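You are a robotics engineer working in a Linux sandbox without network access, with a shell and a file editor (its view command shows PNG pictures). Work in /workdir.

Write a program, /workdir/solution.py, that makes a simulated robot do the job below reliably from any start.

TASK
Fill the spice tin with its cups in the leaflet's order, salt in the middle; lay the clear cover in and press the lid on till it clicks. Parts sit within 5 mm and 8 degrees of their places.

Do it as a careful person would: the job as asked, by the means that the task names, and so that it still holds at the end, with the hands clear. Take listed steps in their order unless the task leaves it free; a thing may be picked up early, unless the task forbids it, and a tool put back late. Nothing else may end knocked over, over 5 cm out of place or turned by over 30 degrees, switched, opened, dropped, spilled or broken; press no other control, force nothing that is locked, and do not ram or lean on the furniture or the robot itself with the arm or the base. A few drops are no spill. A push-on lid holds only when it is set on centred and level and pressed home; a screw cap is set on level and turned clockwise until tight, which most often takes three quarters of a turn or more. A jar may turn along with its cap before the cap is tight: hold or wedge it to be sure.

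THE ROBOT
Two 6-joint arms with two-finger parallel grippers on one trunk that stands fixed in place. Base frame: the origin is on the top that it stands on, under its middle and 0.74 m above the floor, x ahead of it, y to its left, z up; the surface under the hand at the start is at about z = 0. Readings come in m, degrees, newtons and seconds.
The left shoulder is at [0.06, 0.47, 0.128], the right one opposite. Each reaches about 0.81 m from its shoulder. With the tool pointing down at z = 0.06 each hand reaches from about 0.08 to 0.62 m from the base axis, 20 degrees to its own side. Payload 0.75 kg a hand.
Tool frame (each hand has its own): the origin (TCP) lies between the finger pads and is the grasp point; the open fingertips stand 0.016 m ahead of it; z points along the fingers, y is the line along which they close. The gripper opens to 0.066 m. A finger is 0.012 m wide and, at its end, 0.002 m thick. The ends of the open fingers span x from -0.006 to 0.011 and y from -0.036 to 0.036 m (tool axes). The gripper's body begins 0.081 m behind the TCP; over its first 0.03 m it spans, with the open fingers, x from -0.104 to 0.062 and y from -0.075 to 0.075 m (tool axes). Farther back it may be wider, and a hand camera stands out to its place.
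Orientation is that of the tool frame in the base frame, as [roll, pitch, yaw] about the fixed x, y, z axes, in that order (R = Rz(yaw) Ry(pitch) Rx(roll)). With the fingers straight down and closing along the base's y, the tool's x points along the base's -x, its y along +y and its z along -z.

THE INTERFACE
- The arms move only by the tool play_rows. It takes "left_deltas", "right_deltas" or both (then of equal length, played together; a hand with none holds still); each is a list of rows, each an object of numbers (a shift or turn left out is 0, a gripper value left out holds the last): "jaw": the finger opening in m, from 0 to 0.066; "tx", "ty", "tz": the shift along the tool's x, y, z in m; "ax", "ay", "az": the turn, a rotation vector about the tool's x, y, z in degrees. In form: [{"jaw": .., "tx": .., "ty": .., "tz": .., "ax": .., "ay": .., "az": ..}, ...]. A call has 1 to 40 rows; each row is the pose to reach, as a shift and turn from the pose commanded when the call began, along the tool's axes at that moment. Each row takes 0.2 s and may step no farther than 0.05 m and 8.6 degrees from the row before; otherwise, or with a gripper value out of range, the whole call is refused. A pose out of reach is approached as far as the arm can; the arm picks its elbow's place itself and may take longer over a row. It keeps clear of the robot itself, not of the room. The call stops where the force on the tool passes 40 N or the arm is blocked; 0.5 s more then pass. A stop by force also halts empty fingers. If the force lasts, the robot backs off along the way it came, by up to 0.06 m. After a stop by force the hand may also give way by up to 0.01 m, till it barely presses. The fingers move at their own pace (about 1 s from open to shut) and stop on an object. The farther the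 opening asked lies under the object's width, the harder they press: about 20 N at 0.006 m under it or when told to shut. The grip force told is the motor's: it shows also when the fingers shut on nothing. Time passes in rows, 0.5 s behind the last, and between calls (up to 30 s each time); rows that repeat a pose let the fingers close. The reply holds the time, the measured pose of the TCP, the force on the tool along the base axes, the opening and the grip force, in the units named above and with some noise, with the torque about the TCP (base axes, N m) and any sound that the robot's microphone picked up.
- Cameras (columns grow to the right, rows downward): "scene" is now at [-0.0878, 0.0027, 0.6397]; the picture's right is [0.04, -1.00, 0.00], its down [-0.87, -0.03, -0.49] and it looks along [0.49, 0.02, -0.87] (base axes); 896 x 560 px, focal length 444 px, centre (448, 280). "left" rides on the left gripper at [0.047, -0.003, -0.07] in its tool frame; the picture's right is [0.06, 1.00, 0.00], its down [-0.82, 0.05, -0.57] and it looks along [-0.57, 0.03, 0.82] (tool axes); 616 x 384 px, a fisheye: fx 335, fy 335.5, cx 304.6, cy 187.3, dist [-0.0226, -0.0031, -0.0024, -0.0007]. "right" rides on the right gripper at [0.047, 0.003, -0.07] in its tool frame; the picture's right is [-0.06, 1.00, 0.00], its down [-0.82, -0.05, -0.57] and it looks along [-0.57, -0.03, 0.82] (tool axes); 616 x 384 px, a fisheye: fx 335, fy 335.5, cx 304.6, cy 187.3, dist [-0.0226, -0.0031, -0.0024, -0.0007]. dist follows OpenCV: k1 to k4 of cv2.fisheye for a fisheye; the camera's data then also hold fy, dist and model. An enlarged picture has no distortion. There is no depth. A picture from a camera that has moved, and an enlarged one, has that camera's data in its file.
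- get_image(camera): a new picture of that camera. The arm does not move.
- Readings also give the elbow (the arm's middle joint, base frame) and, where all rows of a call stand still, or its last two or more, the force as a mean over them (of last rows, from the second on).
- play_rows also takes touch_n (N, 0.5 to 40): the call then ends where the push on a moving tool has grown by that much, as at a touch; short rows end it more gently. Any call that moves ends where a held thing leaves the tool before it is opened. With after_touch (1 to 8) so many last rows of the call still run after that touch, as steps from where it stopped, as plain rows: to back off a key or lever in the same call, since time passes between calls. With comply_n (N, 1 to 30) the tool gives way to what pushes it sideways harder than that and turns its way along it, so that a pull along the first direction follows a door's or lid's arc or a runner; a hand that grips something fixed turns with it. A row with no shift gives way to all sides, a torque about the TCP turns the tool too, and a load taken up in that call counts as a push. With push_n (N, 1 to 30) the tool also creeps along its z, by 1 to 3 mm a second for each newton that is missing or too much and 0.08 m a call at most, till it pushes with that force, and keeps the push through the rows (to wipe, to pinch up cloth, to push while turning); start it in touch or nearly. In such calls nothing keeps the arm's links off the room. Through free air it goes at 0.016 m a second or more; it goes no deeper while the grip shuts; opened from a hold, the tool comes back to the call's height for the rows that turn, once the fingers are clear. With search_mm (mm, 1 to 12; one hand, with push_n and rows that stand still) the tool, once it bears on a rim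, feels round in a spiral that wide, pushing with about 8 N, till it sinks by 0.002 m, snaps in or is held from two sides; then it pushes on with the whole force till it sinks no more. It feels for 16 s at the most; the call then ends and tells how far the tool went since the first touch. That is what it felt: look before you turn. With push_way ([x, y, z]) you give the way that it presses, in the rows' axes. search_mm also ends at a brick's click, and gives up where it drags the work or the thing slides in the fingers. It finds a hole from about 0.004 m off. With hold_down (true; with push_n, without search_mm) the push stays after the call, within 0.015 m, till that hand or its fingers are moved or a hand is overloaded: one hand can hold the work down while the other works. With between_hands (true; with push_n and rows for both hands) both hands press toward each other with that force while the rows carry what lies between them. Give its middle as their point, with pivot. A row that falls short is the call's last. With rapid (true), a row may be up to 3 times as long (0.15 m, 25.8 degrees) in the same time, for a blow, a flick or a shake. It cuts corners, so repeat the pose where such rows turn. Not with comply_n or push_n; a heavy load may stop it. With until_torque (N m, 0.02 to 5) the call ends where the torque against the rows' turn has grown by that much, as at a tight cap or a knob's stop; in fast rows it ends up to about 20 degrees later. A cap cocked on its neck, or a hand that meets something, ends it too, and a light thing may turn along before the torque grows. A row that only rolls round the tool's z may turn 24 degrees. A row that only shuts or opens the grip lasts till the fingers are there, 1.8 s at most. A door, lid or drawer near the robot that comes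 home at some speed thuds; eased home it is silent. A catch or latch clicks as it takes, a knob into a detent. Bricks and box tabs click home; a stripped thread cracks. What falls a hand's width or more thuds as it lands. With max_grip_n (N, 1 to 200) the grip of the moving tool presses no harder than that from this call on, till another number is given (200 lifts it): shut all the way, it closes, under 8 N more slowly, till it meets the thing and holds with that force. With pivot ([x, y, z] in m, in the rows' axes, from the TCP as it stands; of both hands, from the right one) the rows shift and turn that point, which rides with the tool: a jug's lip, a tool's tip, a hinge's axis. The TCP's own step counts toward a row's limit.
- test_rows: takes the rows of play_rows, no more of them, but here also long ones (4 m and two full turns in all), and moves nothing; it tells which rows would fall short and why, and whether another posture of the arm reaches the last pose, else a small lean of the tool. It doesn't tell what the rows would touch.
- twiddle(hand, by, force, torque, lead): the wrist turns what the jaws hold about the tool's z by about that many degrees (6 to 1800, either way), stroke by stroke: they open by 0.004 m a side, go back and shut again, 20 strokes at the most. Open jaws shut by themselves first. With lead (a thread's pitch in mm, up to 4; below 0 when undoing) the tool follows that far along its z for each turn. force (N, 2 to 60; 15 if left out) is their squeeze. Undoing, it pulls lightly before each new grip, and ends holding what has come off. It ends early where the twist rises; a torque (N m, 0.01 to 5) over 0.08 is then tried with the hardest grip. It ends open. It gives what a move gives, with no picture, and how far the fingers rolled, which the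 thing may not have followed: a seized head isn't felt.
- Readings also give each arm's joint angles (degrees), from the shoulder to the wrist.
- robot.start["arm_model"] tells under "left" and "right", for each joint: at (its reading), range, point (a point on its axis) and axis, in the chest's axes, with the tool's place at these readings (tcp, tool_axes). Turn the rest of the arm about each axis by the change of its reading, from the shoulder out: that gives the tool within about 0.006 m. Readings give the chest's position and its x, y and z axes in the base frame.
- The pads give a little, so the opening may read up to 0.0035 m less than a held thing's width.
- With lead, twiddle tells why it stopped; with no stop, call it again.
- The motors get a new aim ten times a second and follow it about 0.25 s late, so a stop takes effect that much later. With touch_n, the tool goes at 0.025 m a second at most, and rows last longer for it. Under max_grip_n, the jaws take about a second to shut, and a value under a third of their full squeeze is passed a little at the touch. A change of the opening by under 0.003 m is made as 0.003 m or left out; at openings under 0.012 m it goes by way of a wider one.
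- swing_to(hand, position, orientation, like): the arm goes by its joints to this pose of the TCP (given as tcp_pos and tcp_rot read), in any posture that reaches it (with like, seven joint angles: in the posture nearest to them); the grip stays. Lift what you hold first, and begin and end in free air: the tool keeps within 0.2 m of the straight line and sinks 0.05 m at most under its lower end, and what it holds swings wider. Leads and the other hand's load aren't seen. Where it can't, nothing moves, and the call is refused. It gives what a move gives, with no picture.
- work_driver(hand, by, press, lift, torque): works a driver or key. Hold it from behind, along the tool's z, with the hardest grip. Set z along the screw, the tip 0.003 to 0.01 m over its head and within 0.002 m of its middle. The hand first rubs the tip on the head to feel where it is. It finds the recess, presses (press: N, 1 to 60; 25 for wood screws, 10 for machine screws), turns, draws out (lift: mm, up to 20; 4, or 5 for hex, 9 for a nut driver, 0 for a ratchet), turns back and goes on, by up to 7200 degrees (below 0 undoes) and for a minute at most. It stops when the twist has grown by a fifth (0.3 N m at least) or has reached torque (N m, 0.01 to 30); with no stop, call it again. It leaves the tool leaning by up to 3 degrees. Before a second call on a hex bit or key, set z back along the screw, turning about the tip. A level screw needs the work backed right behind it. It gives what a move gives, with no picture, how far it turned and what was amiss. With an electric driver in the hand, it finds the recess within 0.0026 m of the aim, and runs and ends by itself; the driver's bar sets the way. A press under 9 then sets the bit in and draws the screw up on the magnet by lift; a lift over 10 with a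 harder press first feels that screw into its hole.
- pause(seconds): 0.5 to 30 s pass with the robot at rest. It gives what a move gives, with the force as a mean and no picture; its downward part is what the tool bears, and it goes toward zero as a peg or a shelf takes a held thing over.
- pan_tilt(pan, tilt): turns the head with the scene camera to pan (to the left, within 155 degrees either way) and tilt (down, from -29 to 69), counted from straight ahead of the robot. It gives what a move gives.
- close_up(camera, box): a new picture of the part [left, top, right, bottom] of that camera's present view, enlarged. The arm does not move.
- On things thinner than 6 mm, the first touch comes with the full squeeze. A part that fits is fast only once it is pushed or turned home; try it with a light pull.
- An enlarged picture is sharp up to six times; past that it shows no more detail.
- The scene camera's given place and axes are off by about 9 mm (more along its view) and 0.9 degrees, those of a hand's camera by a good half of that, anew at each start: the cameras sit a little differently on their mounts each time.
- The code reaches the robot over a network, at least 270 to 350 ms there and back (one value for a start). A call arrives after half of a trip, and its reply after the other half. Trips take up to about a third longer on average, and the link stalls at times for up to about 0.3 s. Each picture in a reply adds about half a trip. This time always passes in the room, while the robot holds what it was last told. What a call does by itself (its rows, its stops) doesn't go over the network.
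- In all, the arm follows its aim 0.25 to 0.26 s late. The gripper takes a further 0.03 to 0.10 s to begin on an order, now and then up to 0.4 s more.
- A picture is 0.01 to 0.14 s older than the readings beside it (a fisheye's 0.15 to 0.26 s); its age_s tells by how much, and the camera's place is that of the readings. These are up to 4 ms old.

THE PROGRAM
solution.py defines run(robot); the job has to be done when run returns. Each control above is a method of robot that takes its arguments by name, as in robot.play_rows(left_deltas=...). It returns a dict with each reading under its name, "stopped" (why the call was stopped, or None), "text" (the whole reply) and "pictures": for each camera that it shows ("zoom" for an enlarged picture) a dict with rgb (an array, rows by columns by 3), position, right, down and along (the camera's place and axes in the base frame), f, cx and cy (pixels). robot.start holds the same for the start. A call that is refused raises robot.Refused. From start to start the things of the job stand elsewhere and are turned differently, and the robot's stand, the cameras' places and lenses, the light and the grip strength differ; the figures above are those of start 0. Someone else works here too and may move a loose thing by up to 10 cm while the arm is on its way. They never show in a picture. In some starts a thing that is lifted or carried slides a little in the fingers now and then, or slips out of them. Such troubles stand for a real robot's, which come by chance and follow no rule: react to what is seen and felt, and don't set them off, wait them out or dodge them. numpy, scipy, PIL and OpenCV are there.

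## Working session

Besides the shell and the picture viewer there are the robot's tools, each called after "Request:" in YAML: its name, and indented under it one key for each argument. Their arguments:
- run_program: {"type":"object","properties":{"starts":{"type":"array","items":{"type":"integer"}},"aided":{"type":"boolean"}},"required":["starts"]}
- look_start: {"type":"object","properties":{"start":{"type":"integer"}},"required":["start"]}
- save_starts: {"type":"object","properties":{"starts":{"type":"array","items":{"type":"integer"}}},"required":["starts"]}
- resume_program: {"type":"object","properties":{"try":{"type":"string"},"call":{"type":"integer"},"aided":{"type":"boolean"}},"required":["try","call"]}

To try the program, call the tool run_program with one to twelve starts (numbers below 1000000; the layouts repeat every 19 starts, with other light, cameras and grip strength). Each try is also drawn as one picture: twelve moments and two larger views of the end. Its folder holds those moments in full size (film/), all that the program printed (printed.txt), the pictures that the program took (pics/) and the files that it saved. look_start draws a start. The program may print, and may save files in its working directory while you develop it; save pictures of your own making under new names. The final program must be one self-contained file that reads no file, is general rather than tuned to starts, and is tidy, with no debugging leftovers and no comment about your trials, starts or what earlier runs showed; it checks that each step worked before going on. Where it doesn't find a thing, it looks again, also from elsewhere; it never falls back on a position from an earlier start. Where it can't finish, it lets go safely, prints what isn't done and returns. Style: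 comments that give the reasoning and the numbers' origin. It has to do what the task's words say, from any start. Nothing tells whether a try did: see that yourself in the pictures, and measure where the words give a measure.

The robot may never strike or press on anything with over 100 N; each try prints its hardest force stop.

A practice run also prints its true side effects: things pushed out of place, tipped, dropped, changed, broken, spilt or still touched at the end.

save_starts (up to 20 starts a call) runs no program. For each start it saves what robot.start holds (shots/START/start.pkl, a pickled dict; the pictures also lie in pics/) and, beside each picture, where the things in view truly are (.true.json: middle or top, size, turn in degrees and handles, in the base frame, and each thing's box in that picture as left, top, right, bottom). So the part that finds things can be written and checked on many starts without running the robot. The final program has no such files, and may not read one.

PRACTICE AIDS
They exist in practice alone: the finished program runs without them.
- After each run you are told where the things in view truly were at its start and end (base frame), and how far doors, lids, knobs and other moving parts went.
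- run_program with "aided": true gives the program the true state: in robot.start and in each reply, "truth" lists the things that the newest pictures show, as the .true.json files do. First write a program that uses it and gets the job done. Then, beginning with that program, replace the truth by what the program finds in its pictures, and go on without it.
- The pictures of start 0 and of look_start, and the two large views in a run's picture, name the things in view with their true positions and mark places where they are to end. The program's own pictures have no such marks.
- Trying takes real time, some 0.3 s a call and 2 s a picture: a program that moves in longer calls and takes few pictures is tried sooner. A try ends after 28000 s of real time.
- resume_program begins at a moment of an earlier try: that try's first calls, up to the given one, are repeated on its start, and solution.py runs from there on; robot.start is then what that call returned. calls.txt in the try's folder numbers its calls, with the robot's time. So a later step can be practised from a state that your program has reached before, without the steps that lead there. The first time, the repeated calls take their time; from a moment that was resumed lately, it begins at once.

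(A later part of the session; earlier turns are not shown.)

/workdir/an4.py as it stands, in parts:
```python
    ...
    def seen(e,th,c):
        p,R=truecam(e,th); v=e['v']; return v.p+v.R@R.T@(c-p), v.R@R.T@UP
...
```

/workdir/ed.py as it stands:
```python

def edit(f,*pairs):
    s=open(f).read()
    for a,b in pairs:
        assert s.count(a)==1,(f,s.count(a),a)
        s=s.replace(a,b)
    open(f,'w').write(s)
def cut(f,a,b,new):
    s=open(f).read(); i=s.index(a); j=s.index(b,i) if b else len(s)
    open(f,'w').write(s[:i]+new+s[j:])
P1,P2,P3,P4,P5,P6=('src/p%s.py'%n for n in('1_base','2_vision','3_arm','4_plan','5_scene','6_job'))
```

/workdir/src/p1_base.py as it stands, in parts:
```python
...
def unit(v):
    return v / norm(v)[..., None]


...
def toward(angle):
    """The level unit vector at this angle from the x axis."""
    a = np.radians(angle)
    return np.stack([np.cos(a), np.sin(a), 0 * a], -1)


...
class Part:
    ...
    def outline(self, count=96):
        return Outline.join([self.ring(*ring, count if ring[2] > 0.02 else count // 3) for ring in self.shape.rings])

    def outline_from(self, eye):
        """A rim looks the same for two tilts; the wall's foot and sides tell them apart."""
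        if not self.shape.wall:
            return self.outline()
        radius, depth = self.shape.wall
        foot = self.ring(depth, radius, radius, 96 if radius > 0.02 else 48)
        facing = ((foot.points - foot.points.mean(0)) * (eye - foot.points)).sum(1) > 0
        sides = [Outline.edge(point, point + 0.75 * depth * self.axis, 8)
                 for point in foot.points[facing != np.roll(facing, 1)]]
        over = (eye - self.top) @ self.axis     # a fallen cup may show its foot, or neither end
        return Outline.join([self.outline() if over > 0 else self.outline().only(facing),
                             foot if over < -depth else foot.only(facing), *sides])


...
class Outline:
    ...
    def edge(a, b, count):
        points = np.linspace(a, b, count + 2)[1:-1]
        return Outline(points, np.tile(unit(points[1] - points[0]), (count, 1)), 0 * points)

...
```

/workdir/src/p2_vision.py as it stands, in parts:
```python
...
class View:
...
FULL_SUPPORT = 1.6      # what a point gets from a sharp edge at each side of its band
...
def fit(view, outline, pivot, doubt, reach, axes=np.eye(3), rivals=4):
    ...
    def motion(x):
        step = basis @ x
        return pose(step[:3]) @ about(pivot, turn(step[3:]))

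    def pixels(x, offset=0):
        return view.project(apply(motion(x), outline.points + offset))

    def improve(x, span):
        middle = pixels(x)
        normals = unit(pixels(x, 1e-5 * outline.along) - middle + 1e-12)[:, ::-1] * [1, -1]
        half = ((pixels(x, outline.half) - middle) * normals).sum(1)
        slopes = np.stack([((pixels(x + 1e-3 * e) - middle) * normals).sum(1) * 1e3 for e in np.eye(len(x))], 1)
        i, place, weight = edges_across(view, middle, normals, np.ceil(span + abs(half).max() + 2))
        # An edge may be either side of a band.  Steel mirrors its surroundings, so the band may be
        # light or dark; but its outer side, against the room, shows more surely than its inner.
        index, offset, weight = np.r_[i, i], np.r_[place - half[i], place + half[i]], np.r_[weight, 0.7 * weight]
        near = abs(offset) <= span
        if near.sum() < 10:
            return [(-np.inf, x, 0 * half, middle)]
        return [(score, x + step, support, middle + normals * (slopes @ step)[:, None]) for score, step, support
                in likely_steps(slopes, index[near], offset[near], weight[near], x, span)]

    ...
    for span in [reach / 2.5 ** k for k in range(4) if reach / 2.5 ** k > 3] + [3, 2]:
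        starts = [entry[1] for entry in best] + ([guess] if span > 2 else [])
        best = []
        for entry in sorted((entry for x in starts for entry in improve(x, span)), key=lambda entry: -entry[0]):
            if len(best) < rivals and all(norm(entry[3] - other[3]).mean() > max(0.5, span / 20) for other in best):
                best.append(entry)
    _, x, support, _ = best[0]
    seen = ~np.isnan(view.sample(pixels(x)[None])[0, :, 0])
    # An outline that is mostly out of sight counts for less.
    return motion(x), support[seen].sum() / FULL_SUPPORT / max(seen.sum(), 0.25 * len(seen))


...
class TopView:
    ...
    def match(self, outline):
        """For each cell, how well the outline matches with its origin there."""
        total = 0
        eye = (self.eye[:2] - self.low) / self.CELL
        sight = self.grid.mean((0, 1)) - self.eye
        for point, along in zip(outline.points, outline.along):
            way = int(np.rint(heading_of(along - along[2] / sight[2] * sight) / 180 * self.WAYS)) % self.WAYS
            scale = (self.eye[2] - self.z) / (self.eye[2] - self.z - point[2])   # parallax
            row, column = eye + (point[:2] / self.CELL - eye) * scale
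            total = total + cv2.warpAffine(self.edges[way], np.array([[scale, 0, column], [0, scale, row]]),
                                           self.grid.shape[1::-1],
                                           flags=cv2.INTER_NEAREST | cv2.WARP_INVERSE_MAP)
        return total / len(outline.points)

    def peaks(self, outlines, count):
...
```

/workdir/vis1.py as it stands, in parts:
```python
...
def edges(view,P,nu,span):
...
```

View /workdir/pics/a.png

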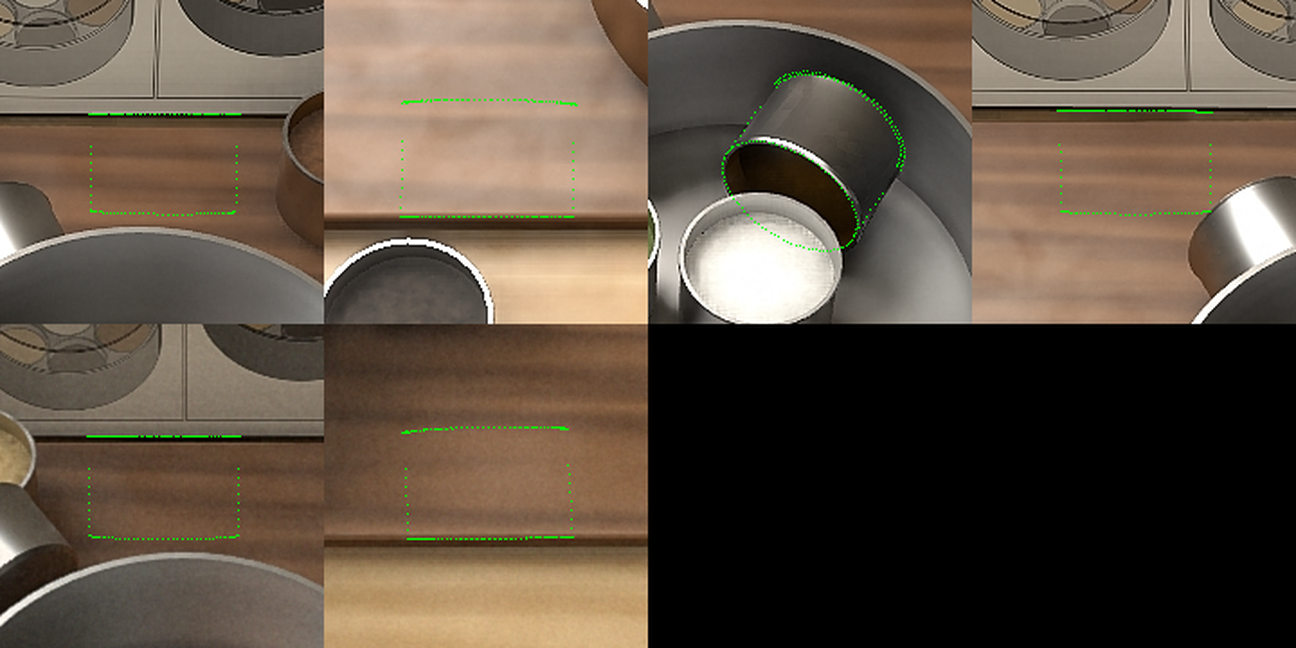

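```bash
cd /workdir && python - <<'EOF'
from ed import *
edit(P2,
('''    def improve(x, span):
        middle = pixels(x)
        normals = unit(pixels(x, 1e-5 * outline.along) - middle + 1e-12)[:, ::-1] * [1, -1]
''','''    def normals_at(x):
        return unit(pixels(x, 1e-5 * outline.along) - pixels(x) + 1e-12)[:, ::-1] * [1, -1]

    def improve(x, span):
        middle, normals = pixels(x), normals_at(x)
'''),
('''    # An outline that is mostly out of sight counts for less.
    return motion(x), support[seen].sum() / FULL_SUPPORT / max(seen.sum(), 0.25 * len(seen))
''','''    # An outline counts for less if it is mostly out of sight, or if its edges run one way only, as wood grain does.
    mean = support[seen].sum() / max(seen.sum(), 0.25 * len(seen))
    shares = (normals_at(x)[seen] @ toward(np.arange(0, 180, 22.5))[:, :2].T) ** 2
    weakest = (support[seen] @ shares / (shares.sum(0) + 1e-9)).min()
    return motion(x), np.sqrt(mean * min(weakest, mean)) / FULL_SUPPORT
'''),
('''        """For each cell, how well the outline matches with its origin there."""
        total = 0
''','''        """For each cell, how well the outline matches with its origin there.  Its
        lengthwise and crosswise lines must both match; a long edge alone is no match."""
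        totals, counts = [0, 0], [0, 0]
'''),
('''            total = total + cv2.warpAffine(self.edges[way], np.array([[scale, 0, column], [0, scale, row]]),
                                           self.grid.shape[1::-1],
                                           flags=cv2.INTER_NEAREST | cv2.WARP_INVERSE_MAP)
        return total / len(outline.points)
''','''            crosswise = 1 <= 4 * way / self.WAYS < 3
            counts[crosswise] += 1
            totals[crosswise] += cv2.warpAffine(self.edges[way], np.array([[scale, 0, column], [0, scale, row]]),
                                                self.grid.shape[1::-1],
                                                flags=cv2.INTER_NEAREST | cv2.WARP_INVERSE_MAP)
        means = np.array([total / count for total, count in zip(totals, counts)])
        return 0.75 * means.min(0) + 0.25 * means.max(0)
'''),
)
edit(P1,('Outline.edge(point, point + 0.75 * depth * self.axis, 8)','Outline.edge(point, point + 0.85 * depth * self.axis, 12)'))
EOF
rm -f pics/a.png; python tf.py
```

```text
start3 chilli q 0.56 err [26.1 24.6  1.8] tilt 71 true 90 head -65 2.0s
start3 turmeric q 0.35 err [-3.7 -1.7 14.9] tilt 45 true 88 head 162 2.1s
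start3 cumin q 0.42 err [-1.   0.1  0.6] tilt 86 true 64 head -83 2.0s
start3 coriander q 0.31 err [ 25.9  43.6 -15.3] tilt 64 true 88 head -77 2.2s
start4 chilli q 0.49 err [ 5.2  2.9 -6.5] tilt 85 true 88 head 41 2.2s
start4 cumin q 0.50 err [-0.6 -2.   1.6] tilt 90 true 88 head 97 2.2s
```

View /workdir/pics/a.png

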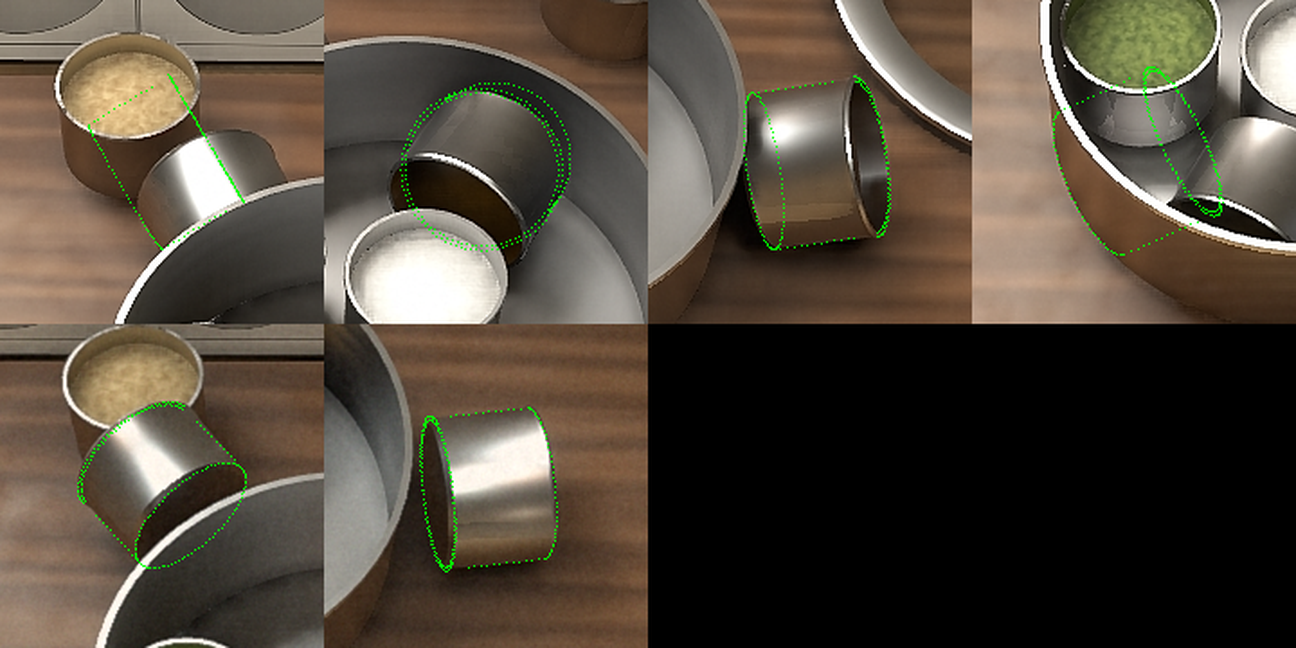

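```bash
cd /workdir && ls && wc -l src/*.py && cat b.sh lg.sh && cat src/p1_base.py
```

```text
an1.py
an2.py
an3.py
an4.py
an5.py
an6.py
an7.py
an8.py
an9.py
b.sh
cases.pkl
dev.py
devtail.py
devtail_fric.py
ed.py
kin.py
lg.sh
lib0.py
mont.py
old
pics
runs
shots
solution.py
src
start0
t1.py
t2.py
t3.py
t4.py
t5.py
t6.py
t7.py
t8.py
t9.py
tail_base.py
tail_drop.py
tail_job.py
tail_survey.py
tf.py
vis0.py
vis1.py
  224 src/p1_base.py
  267 src/p2_vision.py
  290 src/p3_arm.py
  175 src/p4_plan.py
  217 src/p5_scene.py
  248 src/p6_job.py
 1421 total
#!/bin/bash
cat src/p*.py devtail.py ${1:-tail_job.py} > solution.py; python -m pyflakes solution.py 2>/dev/null | grep -v redefinition | head; python -c "import ast;ast.parse(open('solution.py').read())"
#!/bin/bash
# lg.sh RUN [grep -v pattern]: compact log
cat runs/$1*/log.txt | grep -v "fit_part<<genexpr>\|fit_in_tin<\|find_tin\|find_board\|find_mount\|<check_tin" | grep -v "${2:-zzzz}" | sed 's/ sd \[.*//; s/  */ /g' | cut -c1-220
"""Fill the spice tin with its cups, lay the clear cover in and press the lid on.

All parts are round and of known size, so one picture of a rim gives a part's
whole pose.  The scene camera finds the parts and checks each step.  A hand's
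camera measures a part before it is gripped, how it sits in the fingers, and
the tin before the part goes in.

Lengths are in m, angles in degrees.  Poses are 4 x 4 matrices in the "world":
the base frame as the scene camera sees it, levelled on the tin's rim.
"""
import copy
from dataclasses import dataclass, replace
from itertools import product

import cv2
import numpy as np
from scipy.ndimage import gaussian_filter1d, maximum_filter
from scipy.optimize import least_squares, linear_sum_assignment
from scipy.spatial.transform import Rotation


class Trouble(Exception):
    """A step did not work; after a new look it may be tried again."""


# ---------------------------------------------------------------- geometry

X, Y, Z = np.eye(3)


def norm(v):
    return np.linalg.norm(v, axis=-1)


def unit(v):
    return v / norm(v)[..., None]


def turn(vector):
    return Rotation.from_rotvec(vector, degrees=True).as_matrix()


def turn_of(matrix):
    return Rotation.from_matrix(matrix[:3, :3]).as_rotvec(degrees=True)


def spin(angles, axis):
    """The turn about an axis by one angle, or by each of several."""
    return turn(np.multiply.outer(angles, axis))


def toward(angle):
    """The level unit vector at this angle from the x axis."""
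    a = np.radians(angle)
    return np.stack([np.cos(a), np.sin(a), 0 * a], -1)


def heading_of(v):
    return np.degrees(np.arctan2(v[..., 1], v[..., 0]))


def between(u, v):
    return np.degrees(np.arctan2(norm(np.cross(u, v)), u @ v))


def align(u, v):
    """The least turn that takes the unit vector u to v."""
    return turn(unit(np.cross(u, v) + 1e-12 * Y) * between(u, v))


def pose(position=(0, 0, 0), axes=np.eye(3)):
    T = np.tile(np.eye(4), axes.shape[:-2] + (1, 1))
    T[..., :3, :3], T[..., :3, 3] = axes, position
    return T


def about(pivot, axes):
    """The motion that turns about a point."""
    return pose(pivot - axes @ pivot, axes)


def apply(T, points):
    """Points moved by a pose, or by each of a stack of poses."""
    shift = T[:, None, :3, 3] if T.ndim == 3 else T[:3, 3]
    return points @ T[..., :3, :3].swapaxes(-1, -2) + shift


inverse = np.linalg.inv


def down(heading, lean=0):
    """Tool axes with the fingers down.  The hand camera looks along the
    heading; a positive lean points the fingers that way, the wrist behind."""
    return spin(heading, Z) @ spin(180 - lean, Y)


# ---------------------------------------------------------------- the parts

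@dataclass(frozen=True)
class Shape:
    height: float
    radius: float
    grip_width: float
    least: float        # the least quality of a fit that shows it; the clear cover is faint
    rings: tuple        # circles seen from above: depth under the top, inner and outer radius
    wall: tuple = ()    # radius and depth of a cylinder that shows under the top


# Sizes of this tin set, measured in close-ups.  Cover and lid are held by their knobs.
TIN = Shape(0.062, 0.0915, 0, 0.45, ((0, 0.0889, 0.0915),))
CUP = Shape(0.038, 0.0285, 0.057, 0.38, ((0, 0.027, 0.0285),), (0.0278, 0.0365))
COVER = Shape(0.018, 0.0865, 0.016, 0.25, ((0, 0.008, 0.008), (0.015, 0.0865, 0.0865)), (0.008, 0.015))
LID = Shape(0.034, 0.091, 0.028, 0.33, ((0, 0.014, 0.014), (0.024, 0.074, 0.074), (0.024, 0.091, 0.091)))
LID_SKIRT = 0.007       # how far the shut lid reaches into the tin
TIN_BORE = TIN.rings[0][1]
TIN_FLOOR = 0.004
RING = (TIN_BORE + CUP.radius) / 2      # halfway between the middle cup and the wall
BOARD_HALF = np.array([0.155, 0.34])
BOARD_TOP = 0.012


@dataclass(frozen=True)
class Part:
    shape: Shape
    top: np.ndarray     # middle of its rim, or of its knob's top
    axis: np.ndarray

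    @property
    def foot(self):
        return self.top - self.shape.height * self.axis

    @property
    def middle(self):
        return (self.top + self.foot) / 2

    @property
    def tilt(self):
        return between(self.axis, Z)

    @property
    def lowest(self):
        return min(self.top[2], self.foot[2]) - self.shape.radius * norm(self.axis[:2])

    def flipped(self):
        return Part(self.shape, self.foot, -self.axis)

    def moved(self, T):
        return Part(self.shape, apply(T, self.top), T[:3, :3] @ self.axis)

    def circle(self, radius, depth=0, count=48):
        spokes = toward(np.arange(count) * 360 / count) @ align(Z, self.axis).T
        return self.top - depth * self.axis + radius * spokes

    def opaque(self):
        """Points round each convex piece that hides what is behind it.  Of the tin only
        the rim is given; the lid is a steel ring round a window."""
        depth, _, outer = self.shape.rings[-1]
        pieces = []
        if self.shape is not TIN:
            pieces += [np.vstack([self.circle(self.shape.grip_width / 2, d) for d in (0, self.shape.height)])]
        if self.shape in (TIN, LID):
            inner, lower = (TIN_BORE - 0.001, 0.002) if self.shape is TIN else (LID.rings[1][1], LID.height)
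            band = np.stack([self.circle(radius, d) for radius in (inner, outer) for d in (depth, lower)], 1)
            pieces += [np.vstack([band[k - 1], band[k]]) for k in range(len(band))]
        return pieces

    def gap(self, points):
        """How far the points are from the part; negative inside it."""
        up = (points - self.top) @ self.axis
        out = norm(points - self.top - up[..., None] * self.axis)
        gaps = []
        for depth, inner, outer in self.shape.rings:
            side = np.maximum(out - outer, inner - out) if self.shape is TIN else out - outer
            above = np.maximum(up + depth, -up - self.shape.height)
            gaps.append(np.where((side > 0) & (above > 0), np.hypot(side, above), np.maximum(side, above)))
        return np.min(gaps, 0)

    def ring(self, depth, inner, outer, count):
        points = self.circle((inner + outer) / 2, depth, count)
        spokes = unit(points - points.mean(0))
        return Outline(points, np.cross(self.axis, spokes), spokes * (outer - inner) / 2)

    def outline(self, count=96):
        return Outline.join([self.ring(*ring, count if ring[2] > 0.02 else count // 3) for ring in self.shape.rings])

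    def outline_from(self, eye):
        """A rim looks the same for two tilts; the wall's foot and sides tell them apart."""
        if not self.shape.wall:
            return self.outline()
        radius, depth = self.shape.wall
        foot = self.ring(depth, radius, radius, 96 if radius > 0.02 else 48)
        facing = ((foot.points - foot.points.mean(0)) * (eye - foot.points)).sum(1) > 0
        sides = [Outline.edge(point, point + 0.85 * depth * self.axis, 12)
                 for point in foot.points[facing != np.roll(facing, 1)]]
        over = (eye - self.top) @ self.axis     # a fallen cup may show its foot, or neither end
        return Outline.join([self.outline() if over > 0 else self.outline().only(facing),
                             foot if over < -depth else foot.only(facing), *sides])


@dataclass(frozen=True)
class Outline:
    """Points on lines that show in a picture.  A line is a band, such as a rim's
    top, that reaches by `half` to either side; for a plain edge that is zero."""
    points: np.ndarray
    along: np.ndarray
    half: np.ndarray

    @staticmethod
    def join(lines):
        return Outline(*(np.vstack([getattr(line, name) for line in lines])
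                         for name in ("points", "along", "half")))

    @staticmethod
    def edge(a, b, count):
        points = np.linspace(a, b, count + 2)[1:-1]
        return Outline(points, np.tile(unit(points[1] - points[0]), (count, 1)), 0 * points)

    def only(self, keep):
        return Outline(self.points[keep], self.along[keep], self.half[keep])

    def moved(self, T):
        return Outline(apply(T, self.points), self.along @ T[:3, :3].T, self.half @ T[:3, :3].T)
```

```bash
cd /workdir && cat src/p2_vision.py
```

```text
# ---------------------------------------------------------------- pictures

class View:
    """A picture and the pose of its camera."""

    def __init__(self, picture, place):
        self.place = place
        self.focal = np.array([picture["f"], picture.get("fy", picture["f"])])
        self.centre = np.array([picture["cx"], picture["cy"]]) - 0.5   # OpenCV counts from pixel middles
        self.fisheye = picture["dist"] if picture.get("model") == "fisheye" else None
        self.image = cv2.GaussianBlur(picture["rgb"].astype(np.float32), (0, 0), 0.7)

    @staticmethod
    def given_place(picture):
        axes = np.array([picture["right"], picture["down"], picture["along"]]).T
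        return pose(picture["position"], Rotation.from_matrix(axes).as_matrix())

    @property
    def eye(self):
        return self.place[:3, 3]

    def project(self, points):
        p = (points - self.eye) @ self.place[:3, :3]
        if self.fisheye is None:
            return p[..., :2] / p[..., 2:] * self.focal + self.centre
        off = norm(p[..., :2]) + 1e-12
        angle = np.minimum(np.arctan2(off, p[..., 2]), 1.4)   # the polynomial folds back farther out
        bent = angle * np.polyval([*self.fisheye[::-1], 1], angle ** 2)
        return p[..., :2] * (bent / off)[..., None] * self.focal + self.centre

    def sample(self, pixels):
        """Colours at a 2-D array of pixels; NaN outside the picture and where it is masked."""
        u = pixels.astype(np.float32)
        return cv2.remap(self.image, u[..., 0], u[..., 1], cv2.INTER_LINEAR,
                         borderMode=cv2.BORDER_CONSTANT, borderValue=(np.nan,) * 3)

    def colours(self, points):
        return self.sample(self.project(points)[None])[0]

    def mask(self, *bodies):
        """Blank out what the convex bodies round these sets of points hide, and 3 pixels more."""
        hidden = np.zeros(self.image.shape[:2], np.uint8)
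        for points in bodies:
            cv2.fillConvexPoly(hidden, cv2.convexHull(np.rint(self.project(points)).astype(np.int32)), 1)
        self.image[cv2.dilate(hidden, np.ones((7, 7))) > 0] = np.nan


def grain(colours):
    """Camera noise grows with the root of the brightness; this is 1 at a middle grey."""
    return np.sqrt(colours.mean(-1, keepdims=True) + 20) / 10


def contrast(colour_steps):
    return np.nan_to_num(norm(colour_steps)) / np.sqrt(3)


PIXEL_STEP = 0.5
FULL_SUPPORT = 1.6      # what a point gets from a sharp edge at each side of its band


def edges_across(view, pixels, normals, reach):
    """Edges that cross short lines through the pixels squarely: for each the
    line's index, the place along it, and a weight from 0 to 1."""
    places = np.arange(-reach, reach + 1e-6, PIXEL_STEP)
    lines = pixels[:, None] + places[None, :, None] * normals[:, None]
    sideways = 1.2 * normals[:, None, ::-1] * [1, -1]
    left, middle, right = (view.sample(lines + k * sideways) for k in (-1, 0, 1))
    mean = (left + middle + right) / 3
    slope = np.gradient(mean, PIXEL_STEP, axis=1) / grain(mean)
    across, along = contrast(slope), contrast((right - left) / 2.4 / grain(mean))
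    before, here, after = across[:, :-2], across[:, 1:-1], across[:, 2:]
    # 1.2 grey levels a pixel is just over the noise.
    i, j = np.nonzero((here > before) & (here >= after) & (before > 0) & (after > 0)
                      & (here > 1.2) & (along[:, 1:-1] < 0.5 * here + 0.5))
    a, b, c = before[i, j], here[i, j], after[i, j]
    peak = places[j + 1] + PIXEL_STEP * 0.5 * (a - c) / (a - 2 * b + c)
    return i, peak, b / (b + 3)


def likely_steps(slopes, index, offset, weight, x, span):
    """Steps in a fit's unknowns x that take many points on to edges, as (score, step,
    support).  A step moves the points by slopes @ step; edge k lies offset[k] pixels
    from point index[k].  Steps are drawn through random picks of edges, and refined."""
    count, free = slopes.shape
    rows = slopes[index]
    tolerance = max(0.6, span / 14)
    steps = np.zeros((1, free))
    if span > 3:
        bins = int(2 * span / PIXEL_STEP) + 3

        def bin_of(value):
            return np.clip(np.rint((value + span) / PIXEL_STEP).astype(int) + 1, 0, bins - 1)

        votes = np.zeros((count, bins))
        np.add.at(votes, (index, bin_of(offset)), weight)
        blur = tolerance / PIXEL_STEP
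        votes = np.minimum(2.5 * blur * gaussian_filter1d(votes, blur, axis=1, mode="constant"), FULL_SUPPORT)
        chance = votes[index, bin_of(offset)] ** 2 * weight
        picks = np.random.default_rng(0).choice(len(index), (1000, free), p=chance / chance.sum())
        A = rows[picks].transpose(0, 2, 1) / tolerance
        drawn = np.linalg.solve(A @ A.transpose(0, 2, 1) + np.eye(free),
                                A @ offset[picks][..., None] / tolerance - x[:, None])[..., 0]
        scores = votes[np.arange(count), bin_of(drawn @ slopes.T)].sum(1) - ((x + drawn) ** 2).sum(1) / 2
        steps = np.vstack([steps, drawn[np.argsort(-scores)[:24:2]]])
    for width in tolerance * np.array([2, 1.5, 1, 1, 1, 1]):
        agree = weight * np.exp(-((offset - steps @ rows.T) / width) ** 2 / 2)
        weighted = rows.T * agree[:, None] / width ** 2
        steps = np.linalg.solve(weighted @ rows + np.eye(free), (weighted @ offset - x)[..., None])[..., 0]
    supports = [np.minimum(np.bincount(index, row, count), FULL_SUPPORT) for row in agree]
    return [(support.sum() - ((x + step) ** 2).sum() / 2, step, support) for step, support in zip(steps, supports)]


def fit(view, outline, pivot, doubt, reach, axes=np.eye(3), rivals=4):
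    """The rigid motion that takes the outline on to the picture's edges, and its
    quality: the points' mean support by edges, from 0 to 1.

    doubt: how far it may be off (one sigma), as three shifts along the axes and
    three turns about them.  reach: how far to look, in pixels.  Each round looks
    nearer.  A near miss, such as the spice's edge taken for the rim, scores well
    from afar; so several rivals, and the guess itself, stay in the running.
    """
    basis = (np.kron(np.eye(2), axes) * doubt)[:, np.array(doubt) > 0]
    guess = np.zeros(basis.shape[1])

    def motion(x):
        step = basis @ x
        return pose(step[:3]) @ about(pivot, turn(step[3:]))

    def pixels(x, offset=0):
        return view.project(apply(motion(x), outline.points + offset))

    def normals_at(x):
        return unit(pixels(x, 1e-5 * outline.along) - pixels(x) + 1e-12)[:, ::-1] * [1, -1]

    def improve(x, span):
        middle, normals = pixels(x), normals_at(x)
        half = ((pixels(x, outline.half) - middle) * normals).sum(1)
        slopes = np.stack([((pixels(x + 1e-3 * e) - middle) * normals).sum(1) * 1e3 for e in np.eye(len(x))], 1)
        i, place, weight = edges_across(view, middle, normals, np.ceil(span + abs(half).max() + 2))
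        # An edge may be either side of a band.  Steel mirrors its surroundings, so the band may be
        # light or dark; but its outer side, against the room, shows more surely than its inner.
        index, offset, weight = np.r_[i, i], np.r_[place - half[i], place + half[i]], np.r_[weight, 0.7 * weight]
        near = abs(offset) <= span
        if near.sum() < 10:
            return [(-np.inf, x, 0 * half, middle)]
        return [(score, x + step, support, middle + normals * (slopes @ step)[:, None]) for score, step, support
                in likely_steps(slopes, index[near], offset[near], weight[near], x, span)]

    best = []
    for span in [reach / 2.5 ** k for k in range(4) if reach / 2.5 ** k > 3] + [3, 2]:
        starts = [entry[1] for entry in best] + ([guess] if span > 2 else [])
        best = []
        for entry in sorted((entry for x in starts for entry in improve(x, span)), key=lambda entry: -entry[0]):
            if len(best) < rivals and all(norm(entry[3] - other[3]).mean() > max(0.5, span / 20) for other in best):
                best.append(entry)
    _, x, support, _ = best[0]
    seen = ~np.isnan(view.sample(pixels(x)[None])[0, :, 0])
    # An outline counts for less if it is mostly out of sight, or if its edges run one way only, as wood grain does.
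    mean = support[seen].sum() / max(seen.sum(), 0.25 * len(seen))
    shares = (normals_at(x)[seen] @ toward(np.arange(0, 180, 22.5))[:, :2].T) ** 2
    weakest = (support[seen] @ shares / (shares.sum(0) + 1e-9)).min()
    return motion(x), np.sqrt(mean * min(weakest, mean)) / FULL_SUPPORT


def past(tin, eye, points):
    """Which points the tin's wall does not hide."""
    share = np.maximum((tin.top[2] - points[:, 2]) / (eye[2] - points[:, 2]), 0)
    rays = points + np.linspace(0, 1, 8)[:, None, None] * share[:, None] * (eye - points)
    radii = norm((rays - tin.top)[..., :2])
    return (radii.max(0) < TIN_BORE - 0.001) | (radii.min(0) > TIN.radius) | (share == 0)


def fit_part(view, part, shift, tilt, reach, tin=None):
    """The part where the picture shows it, and the fit's quality.  shift (one number or
    three) and tilt are the doubt; reach is in m at the part.  A tin may hide some of it."""
    outline = part.outline_from(view.eye)
    shown = past(tin, view.eye, outline.points) if tin else np.ones(len(outline.points), bool)
    if shown.mean() < 0.2:
        return part, 0
    axes = np.eye(3) if part.tilt < 45 else align(Z, part.axis)
    motion, quality = fit(view, outline.only(shown), part.top, [*np.broadcast_to(shift, 3), tilt, tilt, 0],
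                          reach * view.focal[0] / norm(part.top - view.eye), axes)
    return part.moved(motion), quality * min(shown.mean() / 0.5, 1)


class TopView:
    """A picture laid out on a level plane, to search it for outlines."""
    CELL = 0.0015
    WAYS = 8

    def __init__(self, view, low, high, z):
        self.eye, self.z, self.low = view.eye, z, np.array(low[:2])
        xs, ys = (np.arange(a, b, self.CELL) for a, b in zip(low[:2], high[:2]))
        self.grid = np.stack(np.broadcast_arrays(xs[:, None], ys[None], z), -1)
        image = view.sample(view.project(self.grid))
        dx, dy = np.gradient(image, axis=(0, 1)) / grain(image)
        # How sharp an edge runs each way, less the mean nearby: so wood grain
        # and chequered cloth, which have edges all over, count for little.
        self.edges = []
        for c, s, _ in toward(np.arange(self.WAYS) * 180 / self.WAYS):
            sharp = np.maximum(contrast(c * dy - s * dx) - 1.5 * contrast(c * dx + s * dy) - 0.5, 0)
            edge = cv2.dilate((sharp / (sharp + 3)).astype(np.float32), np.ones((2, 2)), anchor=(0, 0))
            edge = cv2.blur(edge, (2, 2))
            self.edges.append(edge - cv2.blur(edge, (17, 17)))

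    def match(self, outline):
        """For each cell, how well the outline matches with its origin there.  Its
        lengthwise and crosswise lines must both match; a long edge alone is no match."""
        totals, counts = [0, 0], [0, 0]
        eye = (self.eye[:2] - self.low) / self.CELL
        sight = self.grid.mean((0, 1)) - self.eye
        for point, along in zip(outline.points, outline.along):
            way = int(np.rint(heading_of(along - along[2] / sight[2] * sight) / 180 * self.WAYS)) % self.WAYS
            scale = (self.eye[2] - self.z) / (self.eye[2] - self.z - point[2])   # parallax
            row, column = eye + (point[:2] / self.CELL - eye) * scale
            crosswise = 1 <= 4 * way / self.WAYS < 3
            counts[crosswise] += 1
            totals[crosswise] += cv2.warpAffine(self.edges[way], np.array([[scale, 0, column], [0, scale, row]]),
                                                self.grid.shape[1::-1],
                                                flags=cv2.INTER_NEAREST | cv2.WARP_INVERSE_MAP)
        means = np.array([total / count for total, count in zip(totals, counts)])
        return 0.75 * means.min(0) + 0.25 * means.max(0)

    def peaks(self, outlines, count):
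        """The best matches of any of the outlines, as (place, which outline)."""
        scores = np.array([self.match(outline) for outline in outlines])
        best = scores.max(0)
        cells = np.argwhere((best == maximum_filter(best, 15)) & (best > 0))
        cells = sorted(map(tuple, cells), key=lambda cell: -best[cell])[:count]
        return [(self.grid[cell], scores[:, cell[0], cell[1]].argmax()) for cell in cells]


def search(view, shape, low, high, count, heights, axes=(Z,), doubt=(0.006, 4)):
    """Parts of this shape between two corners, with their top near one of the heights and
    their axis near one of the axes: the best `count` as (quality, part), the best first."""
    top_view = TopView(view, np.array(low[:2]) - shape.radius, np.array(high[:2]) + shape.radius, heights[0])
    guesses = [Part(shape, (z - heights[0]) * Z, axis) for z, axis in product(heights, axes)]
    found = []
    for place, which in top_view.peaks([guess.outline(36) for guess in guesses], count):
        part, quality = fit_part(view, guesses[which].moved(pose(place)), *doubt, doubt[0])
        found.append((quality, part))
    return sorted(found, key=lambda entry: -entry[0])




def leaning(tilts, ways):
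    return [spin(tilt, toward(way)) @ Z for tilt in tilts for way in np.arange(ways) * 360 / ways]


def search_fallen(view, shape, low, high, tin, others):
    """A part that may lie any way up, in the tin or on something: (quality, part).  It is
    searched for by its whole outline, and must neither sink into the table nor into others."""
    centre = np.r_[np.add(low[:2], high[:2]) / 2, 0.05]
    top_view = TopView(view, np.array(low[:2]) - shape.radius, np.array(high[:2]) + shape.radius, centre[2])
    axes = [Z] + (leaning([22], 8) + leaning([45, 68, 90], 16) if shape is CUP else leaning([10, 20], 8))
    guesses = [Part(shape, rise * Z + shape.height / 2 * axis, axis)
               for rise in (-0.02, 0.005, 0.03) for axis in axes]
    outlines = [guess.outline_from(view.eye - centre).only(slice(None, None, 3)) for guess in guesses]
    found = [(0, None)]
    for place, which in top_view.peaks(outlines, 20):
        part = guesses[which].moved(pose(place))
        for doubt in ((0.01, 8, 0.008), (0.005, 4, 0.003)):     # the silhouette changes with the pose
            part, quality = fit_part(view, part, *doubt, tin)
        if -0.012 < part.lowest < 0.085 and all(other.gap(part.middle) > 0.004 for other in [tin, *others]):
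            found.append((quality, part))
    return max(found, key=lambda entry: entry[0])
```

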